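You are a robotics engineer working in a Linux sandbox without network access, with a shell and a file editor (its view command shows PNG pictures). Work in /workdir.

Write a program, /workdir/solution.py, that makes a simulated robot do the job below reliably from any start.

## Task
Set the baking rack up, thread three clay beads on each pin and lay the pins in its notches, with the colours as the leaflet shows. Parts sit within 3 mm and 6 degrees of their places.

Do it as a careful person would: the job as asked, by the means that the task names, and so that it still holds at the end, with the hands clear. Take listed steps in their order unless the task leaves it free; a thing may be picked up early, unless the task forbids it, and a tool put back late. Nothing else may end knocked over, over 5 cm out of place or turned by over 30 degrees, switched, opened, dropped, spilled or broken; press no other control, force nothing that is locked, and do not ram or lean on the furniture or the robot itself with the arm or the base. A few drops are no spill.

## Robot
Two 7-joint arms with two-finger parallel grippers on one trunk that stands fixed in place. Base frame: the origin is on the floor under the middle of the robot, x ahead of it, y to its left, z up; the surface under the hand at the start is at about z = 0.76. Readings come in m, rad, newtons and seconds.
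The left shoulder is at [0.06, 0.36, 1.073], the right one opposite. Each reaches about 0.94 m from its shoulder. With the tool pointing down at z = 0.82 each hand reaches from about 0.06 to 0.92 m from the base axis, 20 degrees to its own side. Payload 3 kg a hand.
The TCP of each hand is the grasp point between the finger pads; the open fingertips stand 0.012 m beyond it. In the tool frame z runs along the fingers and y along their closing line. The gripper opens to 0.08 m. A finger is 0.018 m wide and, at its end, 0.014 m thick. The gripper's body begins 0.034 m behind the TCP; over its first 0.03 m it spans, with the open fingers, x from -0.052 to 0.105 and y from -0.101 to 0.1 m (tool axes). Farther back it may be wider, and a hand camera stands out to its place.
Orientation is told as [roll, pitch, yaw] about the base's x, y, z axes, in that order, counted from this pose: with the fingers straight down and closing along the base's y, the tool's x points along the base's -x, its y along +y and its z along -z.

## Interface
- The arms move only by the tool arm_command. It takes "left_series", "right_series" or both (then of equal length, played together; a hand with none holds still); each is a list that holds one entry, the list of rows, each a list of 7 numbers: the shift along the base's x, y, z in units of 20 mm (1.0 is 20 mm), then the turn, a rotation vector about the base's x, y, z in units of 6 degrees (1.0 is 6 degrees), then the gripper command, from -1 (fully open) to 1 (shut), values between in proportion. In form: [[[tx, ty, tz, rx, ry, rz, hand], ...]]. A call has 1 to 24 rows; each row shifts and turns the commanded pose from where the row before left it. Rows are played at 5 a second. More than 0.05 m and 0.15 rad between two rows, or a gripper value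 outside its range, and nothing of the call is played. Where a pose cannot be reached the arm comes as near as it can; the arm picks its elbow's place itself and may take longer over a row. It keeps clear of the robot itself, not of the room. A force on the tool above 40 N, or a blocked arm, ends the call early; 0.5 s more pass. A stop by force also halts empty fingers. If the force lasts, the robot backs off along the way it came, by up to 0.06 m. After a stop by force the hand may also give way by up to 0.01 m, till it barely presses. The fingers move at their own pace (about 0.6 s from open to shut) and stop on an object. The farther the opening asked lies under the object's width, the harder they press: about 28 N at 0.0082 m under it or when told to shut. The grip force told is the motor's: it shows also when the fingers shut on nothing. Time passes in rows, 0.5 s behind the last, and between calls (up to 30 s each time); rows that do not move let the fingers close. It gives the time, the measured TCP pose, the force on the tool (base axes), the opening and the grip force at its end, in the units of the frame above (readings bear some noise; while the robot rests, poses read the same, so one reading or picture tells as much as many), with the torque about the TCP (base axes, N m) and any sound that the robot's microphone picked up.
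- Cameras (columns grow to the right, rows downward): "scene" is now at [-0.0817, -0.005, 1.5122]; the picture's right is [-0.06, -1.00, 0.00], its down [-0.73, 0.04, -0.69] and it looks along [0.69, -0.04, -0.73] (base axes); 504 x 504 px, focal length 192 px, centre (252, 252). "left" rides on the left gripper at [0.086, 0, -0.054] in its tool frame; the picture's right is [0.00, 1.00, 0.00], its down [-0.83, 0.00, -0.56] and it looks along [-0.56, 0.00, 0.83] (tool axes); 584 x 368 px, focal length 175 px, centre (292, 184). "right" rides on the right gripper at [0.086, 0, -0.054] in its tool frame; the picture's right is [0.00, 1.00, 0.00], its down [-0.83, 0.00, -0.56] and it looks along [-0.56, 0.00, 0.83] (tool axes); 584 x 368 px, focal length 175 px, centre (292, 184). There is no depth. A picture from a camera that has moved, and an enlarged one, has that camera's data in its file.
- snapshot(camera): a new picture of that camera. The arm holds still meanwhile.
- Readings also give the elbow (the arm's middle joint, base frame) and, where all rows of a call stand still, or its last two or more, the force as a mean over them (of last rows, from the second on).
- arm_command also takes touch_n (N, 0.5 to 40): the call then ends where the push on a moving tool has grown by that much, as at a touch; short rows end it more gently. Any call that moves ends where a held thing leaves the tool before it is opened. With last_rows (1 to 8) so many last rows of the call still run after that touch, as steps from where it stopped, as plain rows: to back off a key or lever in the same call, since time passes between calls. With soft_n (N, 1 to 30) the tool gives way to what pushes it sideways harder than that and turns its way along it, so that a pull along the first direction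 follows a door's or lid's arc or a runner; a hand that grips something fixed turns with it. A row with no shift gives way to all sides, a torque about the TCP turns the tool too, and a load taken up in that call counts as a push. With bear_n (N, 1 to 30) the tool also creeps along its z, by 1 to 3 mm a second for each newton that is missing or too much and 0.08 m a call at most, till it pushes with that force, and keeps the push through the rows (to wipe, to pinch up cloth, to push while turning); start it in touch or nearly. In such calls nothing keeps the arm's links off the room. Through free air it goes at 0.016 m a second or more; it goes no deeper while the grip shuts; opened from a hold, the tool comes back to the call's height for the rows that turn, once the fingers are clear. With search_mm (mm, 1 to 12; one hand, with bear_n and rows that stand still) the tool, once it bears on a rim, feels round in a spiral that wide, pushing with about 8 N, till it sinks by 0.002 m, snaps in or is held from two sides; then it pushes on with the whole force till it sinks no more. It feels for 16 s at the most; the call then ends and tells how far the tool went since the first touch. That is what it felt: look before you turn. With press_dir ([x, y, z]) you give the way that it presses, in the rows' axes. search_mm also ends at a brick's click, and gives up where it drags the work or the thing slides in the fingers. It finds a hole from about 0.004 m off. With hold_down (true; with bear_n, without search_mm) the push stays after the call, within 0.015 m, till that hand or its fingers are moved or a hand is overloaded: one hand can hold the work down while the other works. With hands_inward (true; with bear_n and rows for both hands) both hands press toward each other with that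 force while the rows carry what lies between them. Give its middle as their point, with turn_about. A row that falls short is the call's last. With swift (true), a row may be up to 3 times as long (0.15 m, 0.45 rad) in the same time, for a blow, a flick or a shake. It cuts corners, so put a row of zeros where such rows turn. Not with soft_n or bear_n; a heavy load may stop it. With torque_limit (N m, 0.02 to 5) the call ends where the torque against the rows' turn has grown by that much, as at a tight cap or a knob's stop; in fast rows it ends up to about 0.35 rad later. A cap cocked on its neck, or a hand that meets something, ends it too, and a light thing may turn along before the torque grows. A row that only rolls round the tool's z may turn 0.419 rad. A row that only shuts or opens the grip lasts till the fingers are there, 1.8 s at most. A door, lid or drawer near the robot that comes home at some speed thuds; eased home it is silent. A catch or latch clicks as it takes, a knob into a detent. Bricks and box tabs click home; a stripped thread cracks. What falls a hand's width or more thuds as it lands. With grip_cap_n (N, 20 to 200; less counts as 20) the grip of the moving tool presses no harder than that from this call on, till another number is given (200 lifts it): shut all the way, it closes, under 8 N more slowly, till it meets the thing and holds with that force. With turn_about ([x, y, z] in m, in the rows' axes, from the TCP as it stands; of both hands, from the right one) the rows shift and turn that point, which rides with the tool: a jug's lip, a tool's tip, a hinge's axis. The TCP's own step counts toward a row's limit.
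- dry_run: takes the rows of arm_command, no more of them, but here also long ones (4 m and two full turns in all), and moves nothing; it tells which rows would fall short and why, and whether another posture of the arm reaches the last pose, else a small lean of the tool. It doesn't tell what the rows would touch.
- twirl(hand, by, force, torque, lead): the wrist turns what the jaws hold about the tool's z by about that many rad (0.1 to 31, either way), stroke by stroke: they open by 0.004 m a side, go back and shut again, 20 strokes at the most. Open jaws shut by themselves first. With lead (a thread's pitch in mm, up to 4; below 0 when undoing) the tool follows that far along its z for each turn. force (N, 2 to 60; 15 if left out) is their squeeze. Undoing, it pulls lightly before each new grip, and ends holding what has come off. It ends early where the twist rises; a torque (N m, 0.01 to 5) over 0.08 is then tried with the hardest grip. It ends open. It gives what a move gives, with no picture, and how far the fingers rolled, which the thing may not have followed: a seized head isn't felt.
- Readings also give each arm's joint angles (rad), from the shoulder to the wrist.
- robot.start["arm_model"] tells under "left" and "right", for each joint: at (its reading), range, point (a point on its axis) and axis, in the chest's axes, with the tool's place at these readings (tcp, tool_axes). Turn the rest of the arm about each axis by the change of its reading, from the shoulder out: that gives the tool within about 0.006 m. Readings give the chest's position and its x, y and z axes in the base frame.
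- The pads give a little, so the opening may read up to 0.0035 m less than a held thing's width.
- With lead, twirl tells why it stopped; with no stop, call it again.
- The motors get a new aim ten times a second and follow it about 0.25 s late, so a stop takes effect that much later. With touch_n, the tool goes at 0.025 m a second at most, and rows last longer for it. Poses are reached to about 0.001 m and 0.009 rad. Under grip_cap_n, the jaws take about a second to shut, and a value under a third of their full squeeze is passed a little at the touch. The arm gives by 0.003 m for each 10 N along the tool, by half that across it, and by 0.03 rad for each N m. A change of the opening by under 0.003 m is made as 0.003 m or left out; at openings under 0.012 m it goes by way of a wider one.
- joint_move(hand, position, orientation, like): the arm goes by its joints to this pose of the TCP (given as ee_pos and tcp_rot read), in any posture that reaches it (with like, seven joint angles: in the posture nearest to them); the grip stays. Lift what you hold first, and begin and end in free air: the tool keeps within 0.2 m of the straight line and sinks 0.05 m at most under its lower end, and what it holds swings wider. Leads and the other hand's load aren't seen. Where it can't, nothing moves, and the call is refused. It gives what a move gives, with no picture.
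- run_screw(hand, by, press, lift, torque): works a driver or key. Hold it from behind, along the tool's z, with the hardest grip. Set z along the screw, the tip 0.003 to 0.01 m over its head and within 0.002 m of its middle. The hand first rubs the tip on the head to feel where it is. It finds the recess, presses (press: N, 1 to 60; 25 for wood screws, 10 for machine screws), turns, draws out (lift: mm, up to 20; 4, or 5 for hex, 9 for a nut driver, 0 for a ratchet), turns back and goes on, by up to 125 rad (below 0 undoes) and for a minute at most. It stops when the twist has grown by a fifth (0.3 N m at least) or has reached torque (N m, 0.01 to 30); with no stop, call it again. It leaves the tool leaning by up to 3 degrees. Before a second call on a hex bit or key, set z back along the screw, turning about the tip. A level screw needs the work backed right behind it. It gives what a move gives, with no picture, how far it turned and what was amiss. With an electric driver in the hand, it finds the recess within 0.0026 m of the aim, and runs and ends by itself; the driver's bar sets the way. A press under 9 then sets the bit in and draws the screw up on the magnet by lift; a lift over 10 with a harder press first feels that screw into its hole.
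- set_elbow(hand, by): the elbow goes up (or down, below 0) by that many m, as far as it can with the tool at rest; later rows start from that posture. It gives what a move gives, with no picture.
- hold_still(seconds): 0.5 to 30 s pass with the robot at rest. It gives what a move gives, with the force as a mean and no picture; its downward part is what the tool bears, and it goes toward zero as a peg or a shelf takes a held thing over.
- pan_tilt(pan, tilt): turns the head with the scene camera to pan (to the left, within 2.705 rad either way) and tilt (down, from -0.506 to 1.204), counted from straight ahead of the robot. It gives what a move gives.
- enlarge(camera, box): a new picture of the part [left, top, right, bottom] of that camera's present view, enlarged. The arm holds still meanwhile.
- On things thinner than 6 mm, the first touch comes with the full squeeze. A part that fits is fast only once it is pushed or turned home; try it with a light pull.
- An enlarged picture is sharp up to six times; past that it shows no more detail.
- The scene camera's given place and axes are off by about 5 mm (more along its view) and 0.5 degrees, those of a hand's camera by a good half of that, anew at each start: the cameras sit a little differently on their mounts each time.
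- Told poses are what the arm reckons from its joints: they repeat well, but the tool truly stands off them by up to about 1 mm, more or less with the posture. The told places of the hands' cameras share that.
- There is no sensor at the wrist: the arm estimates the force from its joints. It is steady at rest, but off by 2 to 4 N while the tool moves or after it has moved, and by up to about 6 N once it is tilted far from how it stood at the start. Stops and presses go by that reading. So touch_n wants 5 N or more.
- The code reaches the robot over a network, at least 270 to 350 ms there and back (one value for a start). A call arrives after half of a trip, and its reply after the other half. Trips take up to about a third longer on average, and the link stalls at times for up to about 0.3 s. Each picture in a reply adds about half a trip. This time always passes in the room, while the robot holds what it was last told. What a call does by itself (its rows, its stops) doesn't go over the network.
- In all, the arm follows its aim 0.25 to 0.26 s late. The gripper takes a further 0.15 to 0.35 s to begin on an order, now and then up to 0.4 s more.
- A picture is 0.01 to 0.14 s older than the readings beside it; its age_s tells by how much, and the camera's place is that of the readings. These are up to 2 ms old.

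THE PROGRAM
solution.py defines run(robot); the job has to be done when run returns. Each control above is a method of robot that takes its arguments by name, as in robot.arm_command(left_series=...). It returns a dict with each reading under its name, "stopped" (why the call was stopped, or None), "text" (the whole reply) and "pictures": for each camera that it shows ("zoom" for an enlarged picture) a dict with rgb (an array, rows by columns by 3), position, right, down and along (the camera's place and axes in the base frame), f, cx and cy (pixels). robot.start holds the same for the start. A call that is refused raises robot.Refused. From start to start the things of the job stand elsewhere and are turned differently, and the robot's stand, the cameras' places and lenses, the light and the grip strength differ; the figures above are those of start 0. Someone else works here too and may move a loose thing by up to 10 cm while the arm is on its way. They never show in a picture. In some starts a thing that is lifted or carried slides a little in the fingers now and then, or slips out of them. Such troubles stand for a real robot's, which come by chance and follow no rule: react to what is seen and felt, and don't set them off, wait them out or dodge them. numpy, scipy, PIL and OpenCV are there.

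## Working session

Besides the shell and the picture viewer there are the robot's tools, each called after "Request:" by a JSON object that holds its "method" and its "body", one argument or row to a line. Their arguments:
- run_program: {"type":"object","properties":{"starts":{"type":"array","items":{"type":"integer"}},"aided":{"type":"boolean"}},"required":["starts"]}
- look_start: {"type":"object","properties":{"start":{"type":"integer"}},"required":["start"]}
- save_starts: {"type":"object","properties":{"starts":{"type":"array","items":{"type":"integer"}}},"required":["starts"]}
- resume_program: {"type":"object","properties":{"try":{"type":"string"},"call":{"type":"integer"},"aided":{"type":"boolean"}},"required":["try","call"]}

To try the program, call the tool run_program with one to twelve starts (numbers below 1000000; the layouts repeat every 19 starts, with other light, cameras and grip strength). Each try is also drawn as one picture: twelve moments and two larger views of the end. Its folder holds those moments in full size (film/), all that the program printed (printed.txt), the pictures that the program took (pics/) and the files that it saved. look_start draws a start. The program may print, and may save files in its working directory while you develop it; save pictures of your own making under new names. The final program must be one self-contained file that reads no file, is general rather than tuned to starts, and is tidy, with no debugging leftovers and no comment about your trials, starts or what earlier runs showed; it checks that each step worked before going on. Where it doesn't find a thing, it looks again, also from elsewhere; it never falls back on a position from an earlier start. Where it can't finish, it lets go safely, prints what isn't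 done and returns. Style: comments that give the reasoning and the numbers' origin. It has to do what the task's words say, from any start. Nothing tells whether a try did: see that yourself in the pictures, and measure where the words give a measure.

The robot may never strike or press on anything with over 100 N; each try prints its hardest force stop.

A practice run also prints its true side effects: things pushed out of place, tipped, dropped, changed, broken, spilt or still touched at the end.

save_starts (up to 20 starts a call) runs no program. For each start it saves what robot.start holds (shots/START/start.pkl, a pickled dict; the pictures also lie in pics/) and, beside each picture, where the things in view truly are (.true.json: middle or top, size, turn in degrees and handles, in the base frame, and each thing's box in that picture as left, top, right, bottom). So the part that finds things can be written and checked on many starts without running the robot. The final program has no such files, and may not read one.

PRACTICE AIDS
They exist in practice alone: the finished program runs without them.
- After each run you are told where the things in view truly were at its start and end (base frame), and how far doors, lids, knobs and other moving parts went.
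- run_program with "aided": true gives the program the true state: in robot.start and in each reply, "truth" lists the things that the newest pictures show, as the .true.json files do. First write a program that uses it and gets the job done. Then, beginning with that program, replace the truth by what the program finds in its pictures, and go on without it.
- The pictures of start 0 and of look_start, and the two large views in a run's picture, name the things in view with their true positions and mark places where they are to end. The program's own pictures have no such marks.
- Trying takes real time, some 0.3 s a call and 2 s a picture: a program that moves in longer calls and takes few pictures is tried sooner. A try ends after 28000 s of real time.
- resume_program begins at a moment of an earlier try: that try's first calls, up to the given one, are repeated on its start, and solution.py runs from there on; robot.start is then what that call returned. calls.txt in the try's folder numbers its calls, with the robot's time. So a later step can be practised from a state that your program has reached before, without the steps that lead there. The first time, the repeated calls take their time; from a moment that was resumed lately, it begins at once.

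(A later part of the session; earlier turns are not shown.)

```bash
cd /workdir && cat src/d_plan.py
```

```text
# ---------------------------------------------------------------------------
# Clearance and routes
# ---------------------------------------------------------------------------

# The hand as boxes in the tool frame (x, y and z ranges in mm), measured in
# pictures that one hand's camera took of the other hand.
HAND_BOXES = MM * np.array([
    [[-19, 19], [-103, 103], [-160, -34]],    # body, with the cable and grip above it
    [[-32, 32], [-32, 32], [-113, -88]],      # flange
    [[-53, -19], [-22, 22], [-85, -45]],      # box opposite the camera
    [[19, 75], [-8, 8], [-100, -70]],         # camera stalk
    [[72, 107], [-14, 14], [-86, -50]],       # camera
    [[-45, 45], [-32, 32], [-260, -113]],     # wrist, as a cross of two boxes
    [[-32, 32], [-45, 45], [-260, -113]],
    [[-75, 75], [-75, 75], [-280, -150]],     # wrist joints, wherever they stand
])
FINGER_BOXES = MM * np.array([
    [[-9, 9], [0, 15], [-8, 12]],             # tip, with y counted from the pad
    [[-10.5, 10.5], [4, 26], [-34, -8]],      # shank
])
AMPLE_GAP = 12 * MM     # several times the error of any place that was measured
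LEAST_EASE = 0.08       # rad left to each joint's end, since the robot picks its own elbow


def finger_boxes(opening):
    finger = FINGER_BOXES + vec(0, opening / 2, 0)[:, None]
    mirrored = finger.copy()
    mirrored[:, 1] = -finger[:, 1, ::-1]
    return np.concatenate([finger, mirrored])


def finger_drop(tilt):
    """How far the lowest corner of a fingertip stands under the grasp point."""
    return FINGER_BOXES[0, 2, 1] * np.cos(tilt) + FINGER_BOXES[0, 0, 1] * abs(np.sin(tilt))


def box_points(boxes, spacing):
    """A grid of points through each box."""
    return np.concatenate([np.stack(np.meshgrid(*(np.linspace(a, b, 2 + int((b - a) / spacing)) for a, b in box)),
                                    -1).reshape(-1, 3) for box in boxes])


# Only the parts of the hand below the wrist can come near the floor.
HAND_POINTS = box_points(HAND_BOXES[:5].clip(-90 * MM), 15 * MM)


def balls(points, radius):
    points = np.reshape(points, (-1, 3))
    return np.c_[points, np.full(len(points), radius)]


def sheet(centre, half_a, half_b, spacing):
    """A grid of points over a rectangle given by its middle and half edges."""
    a, b = (np.linspace(-1, 1, 2 + int(2 * np.linalg.norm(h) / spacing)) for h in (half_a, half_b))
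    return centre + a[:, None, None] * half_a + b[None, :, None] * half_b


def within(box, local, margin=0.0):
    return (np.abs(local[..., :2] - box[:2]) < box[3:] + margin).all(-1)


class Room:
    """What the hands have to keep clear of: named clouds of balls, and the floor under them."""

    def __init__(self, board):
        self.board = self.base = board
        self.things = {}
        self.mishaps = []   # the arms and poses at which the present step has gone wrong

    def floor(self, points, margin=3 * MM):
        """The height of the desk, the board or the block at points, or a margin beside them."""
        on_board, on_base = self.board.local(points), self.base.local(points)
        height = DESK
        for box, local in (BOARD, on_board), (PIN_BLOCK, on_board), (SIDE_HOLDER, on_board), (BASE, on_base):
            height = np.where(within(box, local, margin), box[2], height)
        return self.board.origin[2] + height

    def skim(self, pose, opening):
        """The pose at the height at which the fingers just clear the floor."""
        fingers = pose.p + box_points(finger_boxes(opening), 5 * MM) @ pose.R.T
        return pose.moved(((self.floor(fingers) - fingers[:, 2]).max() + 1.5 * MM) * UP)

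    def gap(self, poses, opening, without=(), load=None):
        """Least gap between the hand (with its load, as boxes) and the things at any pose."""
        things = np.concatenate([b for name, b in self.things.items() if name not in without])
        fingers, load = finger_boxes(opening), np.zeros((0, 3, 2)) if load is None else load
        boxes = np.concatenate([HAND_BOXES, fingers, load])
        middles, halves = boxes.mean(2), np.diff(boxes)[..., 0] / 2
        body = np.concatenate([HAND_POINTS] + [box_points([box], 1) for box in load])
        tips = box_points(fingers, 5 * MM)
        least = 20 * MM

        def over_floor(points):
            low = points[points[:, 2] < self.board.origin[2] + PIN_BLOCK[2] + least]
            return (low[:, 2] - self.floor(low)).min(initial=least)

        for pose in poses:
            R = pose.R
            # The fingertips are meant to come close to the floor; they only must not touch it.
            if over_floor(pose.p + tips @ R.T) < 0.8 * MM:
                return -1.0
            least = over_floor(pose.p + body @ R.T).clip(max=least)
            local = (things[:, :3] - pose.p) @ R
            near = (np.abs(local[:, :2]).max(1) < 0.15) & (local[:, 2] < 0.17)
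            if near.any():
                outside = np.abs(local[near, None] - middles) - halves
                distance = np.linalg.norm(np.maximum(outside, 0), axis=2) + np.minimum(outside.max(2), 0)
                least = min(least, (distance - things[near, 3:]).min())
            if least < 0:
                break
        return float(least)

    def is_alone(self, pose, opening, name):
        """Whether the closing fingers would catch nothing but the named thing."""
        local = (np.concatenate([b[:, :3] for other, b in self.things.items() if other != name]) - pose.p) @ pose.R
        return not (np.abs(local + 10 * MM * UP) < vec(14 * MM, opening / 2, 27 * MM)).all(1).any()

    def rate(self, arm, pose, opening, without=(), load=None, least=1.5 * MM):
        """How good it is to come straight down to a pose: up to 2, or None if it cannot be done."""
        if self.gap([pose], opening, without, load) < least:
            return None
        top = pose.at_height(max(pose.p[2], self.board.origin[2] + PIN_LENGTH + 30 * MM))
        ease = arm.kinematics.ease(pose)
        if ease < LEAST_EASE:
            return None
        gap = self.gap([pose] + between(pose, top, 12 * MM, 1), opening, without, load)
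        ease = min(ease, arm.kinematics.ease(top))
        if gap < least or ease < LEAST_EASE:
            return None
        rating = min(gap / AMPLE_GAP, 1) + min(ease / 0.4, 1)
        # What has gone wrong is not tried the same way again while there is another way.
        for failed, where in self.mishaps:
            if failed is arm:
                alike = np.linalg.norm((where.p - pose.p)[:2]) < 40 * MM and abs(where.yaw - pose.yaw) < 25 * DEG
                rating *= 0.6 if alike else 0.93
        return rating

    def can_swing(self, start, end):
        """Whether there is room for a move by the joints, which strays 0.2 m aside and 0.05 m down."""
        things = np.concatenate(list(self.things.values()))
        way = np.linspace(start, end, 20)
        # The hand reaches another 0.1 m aside and, when it leans, some way below the tool.
        near = (np.linalg.norm((things[:, None, :3] - way)[..., :2], axis=2) < 0.3).any(1)
        return things[near, 2].max(initial=self.board.origin[2]) < min(start[2], end[2]) - 0.1

    def route(self, arm, goal, load=None):
        """Waypoints up, across and down to a goal, as low and direct as is safe."""
        start, kinematics = arm.pose, arm.kinematics
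        opening = max(arm.opening, arm.width)
        # A tilted tool cannot swing round at full stretch, nor close to the
        # shoulder: the detour turns it at a comfortable distance.
        bearings = [kinematics.bearing(pose.p) for pose in (start, goal)]
        middle = kinematics.shoulder + 0.5 * level(np.mean(bearings))
        detour = [Pose(middle, pose.yaw + np.mean(bearings) - bearing, pose.tilt)
                  for pose, bearing in zip((start, goal), bearings)]
        for rise in (0, 0.155, 0.2, 0.26, 0.34):
            for vias in ([], detour) if rise else ([],):
                z = self.board.origin[2] + rise
                way = [pose.at_height(max(pose.p[2], z)) for pose in [start, goal]]
                way[1:1] = [via.at_height(max(z, (start.p[2] + goal.p[2]) / 2)) for via in vias]
                poses = way[:1] + [p for a, b in zip(way, way[1:]) for p in between(a, b, 25 * MM, 0.2)]
                if (self.gap(poses, opening, load=load) >= AMPLE_GAP
                        and all(kinematics.ease(pose) > 0.03 for pose in poses[2::2])
                        and arm.can_follow(way + [goal])):
                    return way + [goal]
        raise NoRoute(f"the {arm.name} hand has no clear route")
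```

```bash
cd /workdir && cat src/g_job.py
```

```text
# ---------------------------------------------------------------------------
# Getting about and looking
# ---------------------------------------------------------------------------

PIN_NAMES = "far", "middle", "near"
# Squares in which beads are sought: over the board and a hand's width round it, and where one may roll to.
PATCH_HALF = 135 * MM
PATCHES = vec([290, 55, 0], [290, -165, 0], [45, -165, 0], [45, 55, 0], [-200, 55, 0], [-200, -165, 0]) * MM
FALL_PATCHES = vec([-170, -25, 0], [0, -10, 0]) * MM      # under the way from holder and block to the base
FAR_PATCHES = vec([-470, -130, 0], [-470, 130, 0], [-200, 300, 0], [560, 130, 0], [560, -130, 0]) * MM


def best(options, least=0.0):
    """The first of the (rating, choice) pairs that leaves ample room, else the best one above least."""
    top, found = least, None
    for rating, choice in options:
        if rating is not None and rating > top * 1.03:
            top, found = rating, choice
            if top > 1.8:
                break
    return found


def both(first, second, worth=1.0):
    return None if first is None or second is None else min(first, second) * worth


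def holding(held, target, yaw, tilt):
    """The pose that brings a point, given in tool axes, to a target."""
    return Pose(target - Pose(target, yaw, tilt).R @ held, yaw, tilt)


def cubes(points, half):
    return np.reshape(points, (-1, 3, 1)) + vec(-half, half)


def plate_points(plate, spacing):
    half = SIDE_HALF - SIDE_HALF[0]
    return sheet(plate.centre, half[1] * plate.R[:, 1], half[2] * plate.R[:, 2], spacing).reshape(-1, 3)


def is_upright(plate):
    return plate.R[2, 2] > np.cos(6 * DEG)


def side_balls(plate):
    return balls(plate_points(plate, 6 * MM), SIDE_HALF[0])


def skewer_balls(skewer):
    def along(places):
        return skewer.middle + np.reshape(places, (-1, 1)) * skewer.axis

    return np.r_[balls(along(np.linspace(-1, 1, 25) * (PIN_LENGTH / 2 - PIN_RADIUS)), PIN_RADIUS),
                 balls(along(skewer.beads), BEAD_RADIUS)]


class Bead:
    """A bead that the leaflet asks for, and where it was last seen loose."""

    def __init__(self, pin, place, colour):
        self.name = f"bead {place + 1} of the {PIN_NAMES[pin]} pin"
        self.pin, self.place, self.colour = pin, place, colour
        self.centre = None
        self.lifted = self.threaded = False


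class Bench:
    """The two arms at the board: finds the kit, keeps track of it and moves among it."""

    def __init__(self, robot):
        self.robot = robot
        readings = dict(robot.start)
        self.arms = [Arm(robot, name, readings) for name in ("left", "right")]
        self.eyes = {arm: Eye(arm) for arm in self.arms}
        self.active = self.heading_for = self.load = self.room = self.leaflet = None
        self.sides, self.pins, self.beads = {}, {}, []

    @property
    def board(self):
        return self.room.board

    @property
    def base(self):
        return self.room.base

    def park(self, arm):
        pose = arm.kinematics.parked
        if np.linalg.norm(arm.p - pose.p) < 20 * MM:
            return
        try:
            arm.move(*(self.room.route(arm, pose) if self.room else [arm.pose.at_height(pose.p[2]), pose]))
        except Trouble as trouble:
            # A wrist that has wound itself up cannot follow a straight line, but its joints can still turn back.
            dbg('  ESCAPE', trouble)
            arm.climb(pose.p[2])
            if self.room and not self.room.can_swing(arm.p, pose.p):
                raise
        arm.swing(pose)

    def travel(self, arm, pose):
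        if arm is not self.active:
            self.park(self.arms[arm is self.arms[0]])
            self.active = arm
        if self.load is None and arm.twisted:
            self.park(arm)
        self.heading_for = arm, pose
        arm.move(*self.room.route(arm, pose, self.load))

    def by_preference(self):
        return sorted(self.arms, key=lambda arm: arm is not self.active)

    @staticmethod
    def yaws(arm, point, step, through):
        """The yaws worth trying at a point, those that need least turning first."""
        return sorted(arm.kinematics.yaws(point, step, through), key=lambda yaw: abs(yaw - arm.pose.yaw))

    def look(self, points, radius=0.0):
        return self.eyes[self.active].look(points, radius)

    def view(self, target, distance, slants=(0, 20, 38), facing=None, step=30 * DEG, unlike=()):
        """Bring a camera to look at a target, with its line of sight slanted by so many degrees.

        It faces in the given direction or some steps off it, and at 45 degrees
        or more to the directions listed in unlike.  A hand that holds
        something does the looking itself.
        """
        def options():
            arms = self.by_preference()[:1 if self.load is not None else 2]
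            for scale, slant, arm in itertools.product((1, 0.8, 1.25), slants, arms):
                for yaw in self.yaws(arm, target, step, self.board.yaw if facing is None else facing):
                    if all(abs(wrap(yaw - other, np.pi)) > 44 * DEG for other in unlike):
                        pose = holding(CAMERA_MOUNT + scale * distance * CLEAR_SIGHT, target, yaw, (18 - slant) * DEG)
                        yield self.room.rate(arm, pose, FULL_OPENING, (), self.load, AMPLE_GAP + 2 * MM), (arm, pose)

        for _ in range(4):
            choice = best(options())
            if choice is None:
                break
            try:
                return self.travel(*choice)
            except NoRoute:
                self.room.mishaps.append(choice)
        raise NoRoute("no hand can look there")

    def calibrate(self):
        for arm, eye in self.eyes.items():
            # The dark pads may stand against something dark: turning changes the background.
            for attempt in range(5):
                if eye.calibrate():
                    break
                arm.move(Pose(arm.p + 10 * MM * UP, arm.pose.yaw + 0.5 * (attempt + 1) * (-1) ** attempt, 0.0))
            else:
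                raise Trouble(f"the {arm.name} camera does not see its fingers")
        return True

    def scene_views(self):
        yield View.of(self.robot.start["pictures"]["scene"])
        for arm in self.arms:
            self.park(arm)
        for pan in 0.0, 0.6, -0.6:
            self.robot.pan_tilt(pan=pan, tilt=0.8)
            yield View.of(self.robot.snapshot(camera="scene")["pictures"]["scene"])

    def find_kit(self):
        for scene in self.scene_views():
            rough = find_board(scene)
            if rough is None:
                continue
            self.furnish(rough)
            # From afar the board's place is good to 3 cm; a closer look makes it good to a millimetre.
            for distance, doubt in (0.3, 30 * MM), (0.25, 15 * MM):
                part = rectangle(-0.21, BOARD[1], MAT, 0.1, BOARD[4] + 10 * MM)
                self.view(self.board.at(part.mean(0)), distance)
                board = fit_board(self.look(self.board.at(part), doubt), self.board, doubt)
                if board is None:
                    break
                # A picture tells the height to 2 mm at best, so where it bears out the told one, that is kept.
                rise = DESK_HEIGHT - DESK - board.origin[2]
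                self.furnish(board.nudged(vec(0, 0, rise * (abs(rise) < 5 * MM), 0)))
            else:
                return True
        raise Trouble("the board is not to be seen")

    def see_base(self, doubt=0.0):
        """Look for the base from where the hand is.  Returns whether it was found."""
        base = fit_base(self.look(self.base.at(rectangle(*BASE)), 12 * MM + doubt), self.base, doubt)
        if base:
            dbg('  base', (self.board.local(base.origin) / MM).round(1), round((base.yaw - self.board.yaw) / DEG, 1))
            self.room.base = base
        return base is not None

    def find_base(self):
        """The base is loose, so it is looked up whenever something is to go on it."""
        for slants in (0, 20, 38), (20, 0, 38), (38, 20):
            self.view(self.base.origin, 0.2, slants)
            if self.see_base(doubt=25 * MM):
                return
            self.view(self.base.origin, 0.3, slants)
            self.see_base(doubt=0.125)
        raise Trouble("the rack's base is not to be found")

    def hover(self, base, pose, rise):
        """Bring a held part over a pose that was planned with the base at some place.

        Returns that pose for where the base is seen from there.
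        """
        def carried():
            return Pose(self.base.at(base.local(pose.p)), pose.yaw + wrap(self.base.yaw - base.yaw), pose.tilt)

        self.travel(self.active, carried().moved(rise * UP))
        if not self.see_base():
            # From here much of the base is hidden; whether it has been moved shows only from above.
            self.find_base()
            self.travel(self.active, carried().moved(rise * UP))
            self.see_base()
        return carried()

    def furnish(self, board):
        """Enter the kit as it is laid out."""
        self.room = Room(board)
        self.enter_leaflet(Frame(board.at(LEAFLET_HOME), board.yaw), 70 * MM)
        for side, home in enumerate(SIDE_HOMES):
            self.enter_side(side, Plate(board.at(home), board.R))
        for pin, foot in enumerate(PIN_FEET):
            self.enter_pin(pin, Skewer(board.at(foot) + PIN_LENGTH / 2 * UP, UP, STACKED[:0]))

    def enter_leaflet(self, frame, doubt):
        card = sheet(LEAFLET_MIDDLE, vec(LEAFLET_HALF[0] + doubt, 0, 0), LEAFLET_HALF[1] * LEAFLET_SLOPE, 12 * MM)
        self.room.things["leaflet"] = balls(frame.at(card), 3 * MM + doubt / 4)

    def enter_side(self, side, plate):
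        self.sides[side] = plate
        self.room.things["side", side] = side_balls(plate)

    def enter_pin(self, pin, skewer):
        self.pins[pin] = skewer
        self.room.things["pin", pin] = skewer_balls(skewer)

    def enter_bead(self, bead, centre):
        bead.centre = centre
        self.room.things[bead] = balls([] if centre is None else centre, BEAD_RADIUS + 1 * MM)

    def free_slots(self, side):
        """Where a side's middle would be in each slot that the other side does not take up."""
        slots = np.r_[self.board.at(SIDE_HOMES), self.base.at(SIDE_SEATS)]
        return slots[np.linalg.norm(slots - self.sides[1 - side].centre, axis=1) > 20 * MM]

    def side_in_slot(self, side):
        """A side that stands in any of the slots, perhaps with one end on the rim; or None."""
        slots = sorted(self.free_slots(side), key=lambda slot: np.linalg.norm(slot - self.sides[side].centre))
        for slot, slants in itertools.product(slots, [(45, 35), (55, 25)]):
            frame = self.frame_of(slot)
            # Its face shows the notches, which tell its place far better than its top does.
            try:
                self.view(slot + 12 * MM * UP, 0.16, slants, frame.yaw, np.pi)
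            except NoRoute:
                continue
            R = frame.R
            view = self.look(plate_points(Plate(slot + 8 * MM * UP, R), 1), 12 * MM)
            # An end that is up on the rim raises the middle by half the slot's depth.
            guesses = [Plate(slot, R)] + [
                Plate(slot + v * R[:, 1] + SLOT_DEPTH / 2 * UP, R @ turn(vec(np.sign(v) * 5 * DEG, 0, 0)))
                for v in vec(2, 7, 12, 17, -2, -7, -12, -17) * MM]
            plate = fit_side([view], guesses, vec(1 * MM, 3 * MM, 2 * MM, 2 * DEG, 1.5 * DEG, 0.5 * DEG))
            if plate:
                dbg('  side', side, 'at', (R.T @ (plate.centre - slot) / MM).round(1), (turn_between(np.eye(3), R.T @ plate.R) / DEG).round(1))
                return plate
        return None

    def frame_of(self, slot):
        return self.base if within(BASE, self.base.local(slot)) else self.board

    def in_slot(self, side, plate):
        offsets = (self.free_slots(side) - plate.centre) @ plate.R
        return is_upright(plate) and (np.abs(offsets) < vec(4, 20, 8) * MM).all(1).any()

    def measure_side(self, side, plate):
        """A side that is out of its slot and about where it is thought to be, or None.  Its lean takes two looks."""
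        self.enter_side(side, plate)
        edge = min(plate.R.T[1:], key=lambda axis: abs(axis[2]))
        views, yaws, guesses = [], [], [plate]
        for step in vec(90, 90, 30, 30) * DEG:
            try:
                self.view(plate.centre, 0.19, (35, 45, 25), heading(edge) + 45 * DEG, step, yaws[-1:])
            except NoRoute:
                continue
            yaws.append(self.active.pose.yaw)
            views.append(self.look(plate.centre, 80 * MM))
            guesses += filter(None, [spot_side(views[-1], plate.centre, self.board.origin[2], 50 * MM, self.sides[1 - side])])
            # Where an end is hidden, a guess may be one notch off.
            starts = [Plate(guess.centre + v * guess.R[:, 1], guess.R @ turn(swing))
                      for guess in guesses for v in NOTCHES for swing in ROUGH_SWINGS]
            found = len(views) > 1 and fit_side(views[-2:], starts, *ROUGH_FIT)
            if found:
                dbg('  loose side', (self.board.local(found.centre) / MM).round(1), (self.board.R.T @ found.R).round(2).T.tolist(),
                    [((self.board.local(np.array(t['centre'])) / MM).round().tolist(), t['tilt']) for t in self.active.readings.get('truth', []) if 'side' in t['name'] and t['tilt']])
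                return found
        self.room.things.pop(("side", side))
        return None

    def fallen_side(self, side):
        """A side that lies or leans anywhere, or None."""
        # One that stands up shows its notches only from aside.
        looks = [((0, 20, 38), None, 30 * DEG)] + [((35, 45, 25), self.board.yaw + k * np.pi / 2, np.pi) for k in range(2)]
        for patches in FALL_PATCHES, np.r_[PATCHES, FAR_PATCHES]:
            for (slants, facing, step), middle in itertools.product(looks, self.board.at(patches)):
                try:
                    view = self.overlook(middle, slants, facing, step)
                except NoRoute:
                    continue
                plate = spot_side(view, middle, self.board.origin[2], PATCH_HALF, self.sides[1 - side])
                plate = plate and self.measure_side(side, plate)
                if plate:
                    return plate
        return None

    def find_side(self, side):
        known = self.sides[side]
        plate = not self.in_slot(side, known) and self.measure_side(side, known) or self.side_in_slot(side)
        fallen = plate is None
        plate = plate or self.fallen_side(side)
        if plate is None:
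            raise Trouble("a side of the rack is not to be found")
        self.enter_side(side, plate)
        if fallen:
            self.survey()       # it may have knocked beads aside
        return plate

    def overlook(self, middle, slants, facing=None, step=30 * DEG):
        """A picture of the patch of the desk round a point."""
        middle = vec(*middle[:2], self.board.origin[2] + MAT + 7 * MM)
        self.view(middle, 0.1 + 1.3 * PATCH_HALF, slants, facing, step)
        return self.look(Frame(middle, self.board.yaw).at(rectangle(0, 0, 0, PATCH_HALF, PATCH_HALF)), BEAD_RADIUS)

    def read_colours(self):
        home = self.board.at(LEAFLET_HOME)
        reach = sheet(home, 0.14 * self.board.R[:, 0], 0.075 * self.board.R @ LEAFLET_SLOPE, 1)
        for distance, slants in (0.26, (53, 40, 65)), (0.32, (40, 30)), (0.22, (65, 53)):
            self.view(home, distance, slants, self.board.yaw + np.pi / 2, 2 * np.pi)
            found = read_leaflet(self.look(reach), self.board)
            if found:
                self.leaflet, self.colours = found
                self.enter_leaflet(self.leaflet, 0.0)
                self.beads = [Bead(pin, place, self.colours[pin, place]) for pin in range(3) for place in range(3)]
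                return True
        raise Trouble("the leaflet cannot be read")

    def may_lie(self, view, bead, places, ruled_out):
        """Where a spot of the bead's colour can be the bead, and not its drawing or a glint."""
        normal = self.leaflet.R @ np.cross(vec(1, 0, 0), LEAFLET_SLOPE)
        sight = places - view.position
        share = ((self.leaflet.origin - view.position) @ normal) / (sight @ normal)
        on_card = self.leaflet.local(view.position + share[..., None] * sight) - LEAFLET_MIDDLE
        drawn = ((share > 0) & (share < 1) & (np.abs(on_card[..., 0]) < LEAFLET_HALF[0])
                 & (np.abs(on_card @ LEAFLET_SLOPE) < LEAFLET_HALF[1]))
        allowed = ~drawn
        if is_pale(bead.colour):
            allowed &= ~within(BASE, self.base.local(places)) & ~within(SIDE_HOLDER, self.board.local(places))
        for place in ruled_out:
            allowed &= np.linalg.norm(places - place, axis=-1) > 15 * MM
        return allowed

    def spot_beads(self, middle, beads, ruled_out=(), slants=(0, 20, 38, 50)):
        """Look at a patch of the desk; gives each bead's best score and place in it."""
        middle = vec(*middle[:2], self.board.origin[2] + MAT + 7 * MM)
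        try:
            view = self.overlook(middle, slants)
        except NoRoute:
            return [(0.0, middle)] * len(beads)
        return [spot_bead(view, bead.colour, middle, 1.3 * PATCH_HALF, UP,
                          lambda places: self.may_lie(view, bead, places, ruled_out)) for bead in beads]

    def survey(self):
        """Note roughly where each bead lies."""
        sightings = [self.spot_beads(patch, self.beads) for patch in self.board.at(PATCHES)]
        for bead, seen in zip(self.beads, zip(*sightings)):
            score, place = max(seen, key=lambda sighting: sighting[0])
            self.enter_bead(bead, place if score > 0.2 else None)
        return True

    def measure_bead(self, bead, near, half):
        """The bead's centre and axis from where the active hand is, or None."""
        view = self.look(near, half + BEAD_RADIUS)
        score, place = spot_bead(view, bead.colour, near, half, unit(near - view.position))
        if score < 0.1:
            return None
        place = view.on_plane(view.project(place), UP * (self.room.floor(place, 0.0) + BEAD_LENGTH / 2))
        guesses = [(place, axis) for axis in [UP] + [level(yaw) for yaw in np.arange(0, 180, 30) * DEG]]
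        found = fit_bead(view, bead.colour, guesses, np.diag([2, 2, 0.8]) * MM)
        if found is None or not has_colour(view, found[0], bead.colour, self.colours):
            return None
        centre, axis = found
        self.enter_bead(bead, centre)
        return centre, UP if abs(axis[2]) > 0.7 else level(heading(axis))

    def sightings(self, bead, ruled_out):
        """Places where the bead may be: where it was, then round there, then anywhere."""
        patches = list(self.board.at(np.r_[PATCHES, FAR_PATCHES]))
        if bead.centre is not None:
            patches.insert(0, bead.centre)
            yield bead.centre
        # What is hidden from above may show from aside.
        for slants, middle in itertools.product([(0, 20, 38, 50), (35, 50, 20)], patches):
            for _ in range(3):
                (score, place), = self.spot_beads(middle, [bead], ruled_out, slants)
                if score < 0.2:
                    break
                yield place

    def find_bead(self, bead):
        """The centre and axis of a loose bead, from a close look."""
        ruled_out = []
        for place in self.sightings(bead, ruled_out):
            # Something may stand in the way of one look.
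            for unlike in 0, 1:
                try:
                    self.view(place, 0.17, (30, 15, 42), unlike=[self.active.pose.yaw] * unlike)
                except NoRoute:
                    break
                found = self.measure_bead(bead, place, 20 * MM)
                if found:
                    return found
            if place is not bead.centre:
                ruled_out.append(place)
        self.enter_bead(bead, None)
        raise Trouble(f"{bead.name} is not to be found")
```

```bash
cd /workdir && sed -n 1,360p src/h_job.py
```

```text
# ---------------------------------------------------------------------------
# The job
# ---------------------------------------------------------------------------

# How a hand takes a bead: the arm, its pose, its opening, and the tilt at which the bead's hole is upright.
Grasp = namedtuple("Grasp", "arm pose opening upright")
# Tilts before and after turning a part upright; the camera must not dip to the floor in either.
QUARTER_TURNS = (35, -55), (25, -65), (-15, 75)
REACHING_TILTS = vec(0, -15, 15, -30, 30, -45, 45) * DEG
# Where a side is tried, by about a slot's play: across (mm), along (mm) and turned (degrees).
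SEATING_HOPS = (0, 0, 0), (0, 1.2, 0), (0, -1.2, 0), (0.8, 0, 0), (-0.8, 0, 0), (0, 0, 0.5), (0, 0, -0.5), (0, 3, 0), (0, -3, 0)
STANDING_HOPS = [(0.3 * k * (-1) ** k, 0, 0) for k in range(18)]


class Job(Bench):
    """Each step looks first, returns True if it sees its work done, and else works on it."""

    def __init__(self, robot):
        super().__init__(robot)
        self.opened_to = None       # set while the fingers are round a part
        self.taken_at = None        # the pose in which the hand has lifted a part
        self.ways_out = []          # ways to get rid of that part, the best first
        self.mounted, self.lifted, self.laid = set(), set(), set()

    def take(self, arm, pose, least, most, lower=0.0):
        """Come down round a part with open fingers, and grip it; they may go lower to feel for the floor."""
        self.opened_to = arm.opening
        arm.settle(pose.at_height(arm.p[2]))
        if arm.feel(pose.moved(-lower * UP), step=4 * MM, touch=8):
            if arm.p[2] - pose.p[2] > 2 * MM:
                raise Trouble("the fingers met something on their way down")
            pose = pose.at_height(arm.p[2] + 1 * MM)
        arm.settle(pose)
        if not least < arm.grip(0.0) < most:
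            raise Trouble(f"the fingers closed to {arm.width / MM:.1f} mm")

    def lift(self, name, points, radius, rise, put_back=None):
        """Draw a part straight up, slowly, since it may have to leave a slot or hole."""
        arm = self.active
        self.room.things.pop(name, None)
        self.load, self.taken_at = cubes((points - arm.p) @ arm.R, radius), arm.pose
        self.ways_out = [put_back] * bool(put_back) + [self.set_down, self.take_back]
        arm.move(arm.pose.moved(rise * UP), step=5 * MM)

    def let_go(self, opening=None):
        arm = self.active
        arm.grip(opening or self.opened_to)
        self.load = self.opened_to = None
        arm.move(arm.pose.moved(40 * MM * UP), step=15 * MM)

    def set_down(self, useful=lambda pose: True):
        """Lower the held part onto a free spot of the mat, leaning as it did when it was taken."""
        arm, tilt = self.active, self.taken_at.tilt
        middles, corners = self.load.mean(2), box_points(self.load, 1)
        things = np.concatenate(list(self.room.things.values()))
        spots = self.board.at(sheet(vec(0.06, -0.04, MAT), vec(0.2, 0, 0), vec(0, 0.12, 0), 20 * MM)).reshape(-1, 3)

        def options():
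            for spot in sorted(spots, key=lambda spot: np.linalg.norm(spot - self.board.origin)):
                for yaw in self.yaws(arm, spot, 45 * DEG, self.board.yaw):
                    pose = holding(middles.mean(0), spot, yaw, tilt)
                    pose = pose.at_height(spot[2] - (corners @ pose.R[2]).min())
                    points = pose.p + middles @ pose.R.T
                    # At least a finger's thickness stays free all round.
                    free = np.linalg.norm((points[:, None] - things[:, :3])[..., :2], axis=2).min()
                    if free > 25 * MM and np.ptp(np.r_[self.room.floor(points, 25 * MM), self.room.floor(points, -15 * MM)]) == 0:
                        rating = self.room.rate(arm, pose.moved(3 * MM * UP), self.opened_to)
                        yield rating and rating * min(free / (45 * MM), 1) * useful(pose), pose

        pose = best(options())
        if pose is None:
            raise Trouble("there is no free spot on the mat")
        self.travel(arm, pose.moved(30 * MM * UP))
        arm.feel(pose.moved(-4 * MM * UP), step=3 * MM)

    def take_back(self):
        """Lower the held part onto the place from which it was taken."""
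        self.travel(self.active, self.taken_at.moved(30 * MM * UP))
        self.active.feel(self.taken_at)

    def clear_hand(self):
        """After a step broke off: put down what the hand still holds, and come up."""
        if self.load is not None and self.active.holds and self.ways_out:
            self.ways_out.pop(0)()
        if self.opened_to:
            self.let_go()

    def note(self, trouble):
        print(f"Trying again: {trouble}.")
        dbg('TROUBLE', trouble, self.arms[0].readings['time_s'], self.room and self.active and self.board.local(self.active.p).round(3))
        if self.room and self.heading_for:
            self.room.mishaps.append(self.heading_for)

    def deliver(self, action):
        """Try to put the held part in its place, three times if the hand still holds it."""
        for attempt in range(3):
            try:
                return action(attempt)
            except Trouble as trouble:
                if attempt == 2 or not self.active.holds:
                    raise
                self.note(trouble)
                self.active.move(self.active.pose.moved(20 * MM * UP), step=5 * MM)

    # --- Sides -------------------------------------------------------------

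    def plan_side(self, side, plate):
        """The arm, its opening, its poses for taking a side by its faces and for seating it, and the seat; or None."""
        normal, lengthwise, up = plate.R.T
        # The closing fingers right a side that leans.
        if abs(normal[2]) > np.sin(30 * DEG):
            return None
        opening = 16 * MM + 50 * MM * abs(normal[2])
        name, near = ("side", side), [("side", 0), ("side", 1)]

        def rate(arm, pose, without=()):
            # Next to the sides there is never much room, so they do not count in the rating.
            return self.room.rate(arm, pose, opening, near) if self.room.gap([pose], opening, without) > 1.5 * MM else None

        def options(k):
            seat = self.base.at(SIDE_SEATS[k])
            # The hand is wider than the way to the pins, so it has to pass between two of them.
            for tilt, along, arm in itertools.product(vec(0, -7, 7, -15, 15, -25, 25, 35, 45) * DEG,
                                                      vec(7.5, 0, -7.5, 20, -20, 32, -32, 52, -52) * MM,
                                                      self.by_preference()):
                for yaw in self.yaws(arm, plate.centre, np.pi, heading(normal) + np.pi / 2):
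                    pitch = np.arctan2(up @ level(yaw), up[2])
                    forward = lengthwise * np.sign(lengthwise @ (np.cos(pitch) * level(yaw) - np.sin(pitch) * UP))
                    take = Pose(plate.centre + along * forward + 6 * MM * up, yaw, tilt + pitch)
                    rating = rate(arm, take) if abs(take.tilt) < 80 * DEG else None
                    for turned in sorted(self.yaws(arm, seat, np.pi, self.base.yaw + np.pi / 2) if rating else (),
                                         key=lambda turned: abs(turned - yaw)):
                        put = Pose(seat + along * level(turned) + 6 * MM * UP, turned, tilt)
                        # The farther from its middle a side is held, the more a slight turn moves its far end.
                        worth = (1 - 3 * abs(along)) * (1 - 0.02 * abs(turned - yaw))
                        yield both(rating, rate(arm, put, [name]), worth), (arm, opening, take, put, k)

        # Where no grasp suits the slot by the pins, the other slot serves for changing the grasp.
        return best(options(side)) or (best(options(1)) if side == 0 else None)

    def mount_side(self, side):
        """Stand a side in its slot in the base."""
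        self.find_base()
        plate = self.find_side(side)
        base, seat = self.base, self.base.at(SIDE_SEATS[side])
        if np.linalg.norm(plate.centre - seat) < TOLERANCE and abs(plate.R[2, 1]) < 1.5 * DEG and is_upright(plate):
            self.mounted.add(side)
            return True
        plan = self.plan_side(side, plate)
        if plan is None:
            return self.raise_side(side, plate)
        arm, arm.opening, take, put, k = plan
        dbg('side', side, k, arm.name, round(take.tilt / DEG), round(put.tilt / DEG), (self.base.local(put.p) / MM).round())
        self.travel(arm, take.moved(40 * MM * UP))
        self.take(arm, take, 2.5 * MM, 7 * MM)
        put = put.moved(put.R @ (take.R.T @ (arm.p - take.p) * vec(1, 0, 1)))
        take = take._replace(p=arm.p)
        # Between the fingers it stands square.
        points = plate_points(plate, 20 * MM)
        points -= np.outer((points - arm.p) @ arm.R[:, 1], arm.R[:, 1])

        def put_back():
            self.travel(arm, take.moved(45 * MM * UP))
            self.insert_side(take, take.R[:, 1], SEATING_HOPS)

        def seat_it(attempt):
            # If it has slid along in the fingers, the slot lies a little aside.
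            aside = (0, 5, -5)[attempt] * MM * base.R[:, 1]
            self.insert_side(self.hover(base, put.moved(aside), 55 * MM), put.R[:, 1], SEATING_HOPS)

        self.lift(("side", side), points, 5 * MM, 35 * MM, put_back if self.in_slot(side, plate) else None)
        self.deliver(seat_it)
        self.enter_side(side, Plate(self.base.at(SIDE_SEATS[k]), self.base.R))
        self.let_go()

    def insert_side(self, put, across, hops):
        """Feel a held side into a slot, which is only 1.5 mm wider."""
        arm = self.active
        # Setting it down beside the slot levels it, and tells how far it hangs below the fingers.
        beside = put.moved(8 * MM * across)
        arm.move(beside.at_height(arm.p[2]), beside.moved(30 * MM * UP), step=10 * MM)
        if not arm.feel(beside.moved(-3 * MM * UP), touch=8):
            raise Trouble("the side does not come down beside its slot")
        rim = arm.p[2]
        # It is tried by hops, since circling under pressure would drag the loose base along.
        for aside, along, swing in hops:
            aim = Pose(Frame(put.p, heading(across)).at(aside * MM, along * MM, 0), put.yaw + swing * DEG, put.tilt)
            arm.move(arm.pose.at_height(rim + 4 * MM), step=5 * MM)
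            arm.settle(aim.at_height(rim + 4 * MM))
            arm.feel(aim.at_height(rim - SLOT_DEPTH - 1 * MM), touch=8)
            dbg('  insert rim', round((rim - put.p[2]) / MM, 1), (self.base.R.T @ (arm.p - put.p) / MM).round(1), arm.force)
            # Caught in the slot's mouth, it stops up to 3 mm under the rim.
            if arm.p[2] < rim - 3.5 * MM:
                return
        raise Trouble("the side does not go into its slot")

    # --- A side that has fallen --------------------------------------------

    def edge_grasps(self, side, plate, tilts=REACHING_TILTS):
        """Rated ways to take a side by its long edges, as (arm, opening, pose)."""
        name, lengthwise = ("side", side), plate.R[:, 1]
        half_width, half_height = np.abs(np.array([level(heading(lengthwise) + np.pi / 2), UP]) @ plate.R * (1, 0, 1)) @ SIDE_HALF
        opening = 2 * half_width + 14 * MM
        # The fingers are a little wider than a notch, but hold best between two.
        for tilt, along, arm in itertools.product(tilts, vec(20, -20, 54, -54, 10, -10, 30, -30, 46, -46) * MM, self.by_preference()):
            point = plate.centre + along * lengthwise
            for yaw in self.yaws(arm, point, np.pi, heading(lengthwise)):
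                pose = self.room.skim(Pose(point, yaw, tilt), opening)
                # The heights seen are good to 2 mm, and the fingers are to hold the lower edge as well.
                under = point[2] - half_height - pose.p[2] + finger_drop(tilt)
                pose = pose.moved(max(under - 5 * MM, 0) * UP)
                if under > -4.5 * MM and self.room.is_alone(pose, opening, name):
                    yield self.room.rate(arm, pose, opening, [name]), (arm, opening, pose)

    def plan_standing(self, side, plate):
        """The grasp for a side that lies flat, the pose that stands it on end in a slot, and how it stands then."""
        onward = {}

        def options():
            for tilt, upright in np.array(QUARTER_TURNS) * DEG:
                for rating, (arm, opening, take) in self.edge_grasps(side, plate, [tilt]):
                    # The half that is held has to be the one that goes up.
                    if rating is None or ((take.p - plate.centre) @ level(take.yaw) > 0) != (upright < tilt):
                        continue
                    centre, R = take.R.T @ (plate.centre - take.p), take.R.T @ plate.R
                    for k, slot in enumerate(self.free_slots(side)):
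                        frame = self.frame_of(slot)
                        middle = slot + (SIDE_HALF[1] - SIDE_HALF[2]) * UP
                        for yaw in self.yaws(arm, slot, np.pi, frame.yaw):
                            put = holding(centre, middle, yaw, upright + wrap(-np.arctan2(R[0, 1], R[2, 1]) - upright, np.pi))
                            standing, fit = Plate(middle, put.R @ R), self.room.rate(arm, put, opening, [("side", side)])
                            key = k, standing.R[:, 2] @ frame.R[:, 1] > 0
                            if fit is not None and key not in onward:
                                onward[key] = self.plan_side(side, standing) is not None
                            yield both(rating, fit, onward.get(key, 0)), (arm, opening, take, put, standing)

        return best(options())

    def raise_side(self, side, plate):
        """Bring a fallen side a step nearer to where it can be taken by its faces.

        The hand is too wide to get a finger under it.  So it is taken by its
        edges and stood on end in a slot; before that it may have to be laid
        flat in the open, and before that to be pushed out of a gap.
        """
        plan = self.plan_standing(side, plate) if abs(plate.R[2, 0]) > np.cos(10 * DEG) else None
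        grasp = plan[:3] if plan else best(self.edge_grasps(side, plate))
        if grasp is None:
            return self.push_side(side, plate)
        arm, arm.opening, take = grasp
        dbg('edge grasp', arm.name, round(take.tilt / DEG), plan and (round(plan[3].tilt / DEG), (self.board.local(plan[4].centre) / MM).round()))
        self.travel(arm, take.moved(40 * MM * UP))
        self.take(arm, take, 2.5 * MM, 52 * MM, lower=3 * MM)
        centre, R = arm.R.T @ (plate.centre - arm.p), arm.R.T @ plate.R
        self.lift(("side", side), plate_points(plate, 20 * MM), 5 * MM, 25 * MM)
        if plan:
            put, standing = plan[3:]
            self.travel(arm, put.moved(45 * MM * UP))
            self.insert_side(put, level(put.yaw), STANDING_HOPS)
            self.enter_side(side, standing)
        else:
            def flat(pose):
                return Plate((pose.p + pose.R @ centre) * (1, 1, 0) + (self.board.origin[2] + MAT + SIDE_HALF[0]) * UP,
                             np.c_[UP, level(pose.yaw), np.cross(UP, level(pose.yaw))])

            self.set_down(lambda pose: any(rating for rating, _ in self.edge_grasps(side, flat(pose), [QUARTER_TURNS[0][0] * DEG])))
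            self.enter_side(side, Plate(arm.p + arm.R @ centre, arm.R @ R))
        self.let_go()

    def push_side(self, side, plate):
        """Push a side along its length until the fingers find room beside it."""
        name, opening = ("side", side), 4 * MM
        lengthwise = level(heading(plate.R[:, 1]))
        points = plate_points(plate, 10 * MM)
        others = np.concatenate([things for other, things in self.room.things.items() if other != name])
        sunk = max((self.room.floor(points, 0.0) - points[:, 2]).max(), 0)

        def options():
            for way in lengthwise, -lengthwise:
                for shift in np.arange(20, 160, 10) * MM:
                    moved, there = Plate(plate.centre + shift * way, plate.R), points + shift * way
                    near = np.linalg.norm(there[:, None] - others[:, :3], axis=2).min(0) < others[:, 3]
                    # A bead in the way is pushed along; anything else ends the way, as does the board's edge.
                    if ((self.room.floor(there, -2 * MM) - there[:, 2]).max() > sunk + 3 * MM or (others[near, 3] < BEAD_RADIUS).any()
                            or not within(BOARD, self.board.local(moved.centre), -30 * MM)):
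                        break
                    if self.plan_side(side, moved) or best(self.edge_grasps(side, moved)):
                        yield from pushes(way, shift + 10 * MM)
                        break

        def pushes(way, shift):
            end = plate.centre - SIDE_HALF[1] * plate.R[:, 1] * np.sign(plate.R[:, 1] @ way)
            for aside, tilt, arm in itertools.product(vec(0, 10, -10, 20, -20) * MM, REACHING_TILTS, self.by_preference()):
                # The fingertips start 5 mm clear of its end and pass over the highest floor on their way.
                start = end + aside * plate.R[:, 2] - 22 * MM * way
                for yaw in self.yaws(arm, start, np.pi / 2, heading(way)):
                    track = [Pose(start + gone * way, yaw, tilt) for gone in np.linspace(0, shift + 5 * MM, 12)]
                    z = max(start[2] - 8 * MM + finger_drop(tilt), *(self.room.skim(pose, opening).p[2] for pose in track))
                    track = [pose.at_height(z) for pose in track]
                    if z - finger_drop(tilt) < start[2] + 1.5 * MM and self.room.gap(track, opening, [name]) > 3 * MM:
                        ratings = (self.room.rate(arm, pose, opening, [name]) for pose in (track[0], track[-1]))
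                        yield both(*ratings, 1 - 2 * shift - 5 * abs(aside)), (arm, track[0], track[-1])

        choice = best(options())
        if choice is None:
            raise Trouble("no hand can get at the fallen side")
        arm, first, last = choice
        dbg('push', arm.name, round(first.tilt / DEG), (self.board.R.T @ (last.p - first.p) / MM).round())
        arm.opening = opening
        self.travel(arm, first.moved(40 * MM * UP))
        self.opened_to = opening
        arm.settle(first.moved(40 * MM * UP))
        arm.feel(first, step=4 * MM, touch=8)
        arm.resync()
        arm.feel(last.at_height(arm.p[2]), step=4 * MM, touch=12)
        way = unit(last.p - first.p)
        self.enter_side(side, Plate(plate.centre + ((arm.p - first.p) @ way - 5 * MM) * way, plate.R))
        arm.move(arm.pose.moved(-5 * MM * way), step=3 * MM)
        self.let_go()

    # --- Beads -------------------------------------------------------------

    def grasps(self, bead, centre, axis, any_way=False):
        """Rated ways to take a loose bead; any_way gives up on being able to thread it from the grasp."""
        lying = axis[2] < 0.5 and not any_way
        # A lying bead is taken with the tool leaning along its hole, and then turned by a right angle.
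        tilts = QUARTER_TURNS if lying else [(t, t) for t in (0, -8, 8, -16, 16, 28, 40)]
        # The opening, and how far the fingers stand ahead of the bead and aside of it.
        stances = [(40, 0, 0), (30, 0, 0), (30, 4, 0), (30, -4, 0)]
        if any_way:
            # Where the hand has no room over the bead, one of the closing fingers sweeps it along.
            stances += [(30 + 2 * abs(aside), ahead, aside) for aside in (12, -12, 24, -24) for ahead in (0, 4, -4)]
        for (tilt, upright), arm in itertools.product(np.array(tilts) * DEG, self.by_preference()):
            # The lowest corner of a fingertip stays 2.5 mm off the floor.
            height = self.room.floor(centre, 0.0) + 2.5 * MM + finger_drop(tilt)
            yaws = self.yaws(arm, centre, np.pi, heading(axis)) if lying else self.yaws(arm, centre, 15 * DEG, self.board.yaw)
            for (opening, ahead, aside), yaw in itertools.product(np.array(stances) * MM, yaws):
                pose = Pose(Frame(centre, yaw).at(ahead, aside, 0), yaw, tilt).at_height(height)
                if self.room.gap([pose], 2 * BEAD_RADIUS, [bead]) > 0:
                    yield self.room.rate(arm, pose, opening, [bead]), Grasp(arm, pose, opening, upright)

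    def tip(self, pin):
        return self.pins[pin].middle + PIN_LENGTH / 2 * self.pins[pin].axis

    def measure_pin(self, pin):
        """Find how a pin leans in its hole.  Each look tells its place across the view, so it takes two."""
        foot, beads = self.board.at(PIN_FEET[pin]), self.pins[pin].beads
        top = foot + PIN_LENGTH * UP
        bare = min(PIN_LENGTH - COLLAR_TOP - len(beads) * BEAD_LENGTH - 12 * MM, 45 * MM)
        views, yaws = [], []
        for _ in range(4):
            self.view(top - bare / 2 * UP, 0.13, (45, 35, 55), step=15 * DEG, unlike=yaws[-2:])
            yaws.append(self.active.pose.yaw)
            views.append(self.look([top, top - bare * UP], 12 * MM))
            tip = fit_standing_pin(views, foot, bare) if len(views) > 1 else None
            if tip is not None:
                axis = unit(tip - foot)
                self.enter_pin(pin, Skewer(tip - PIN_LENGTH / 2 * axis, axis, beads))
```

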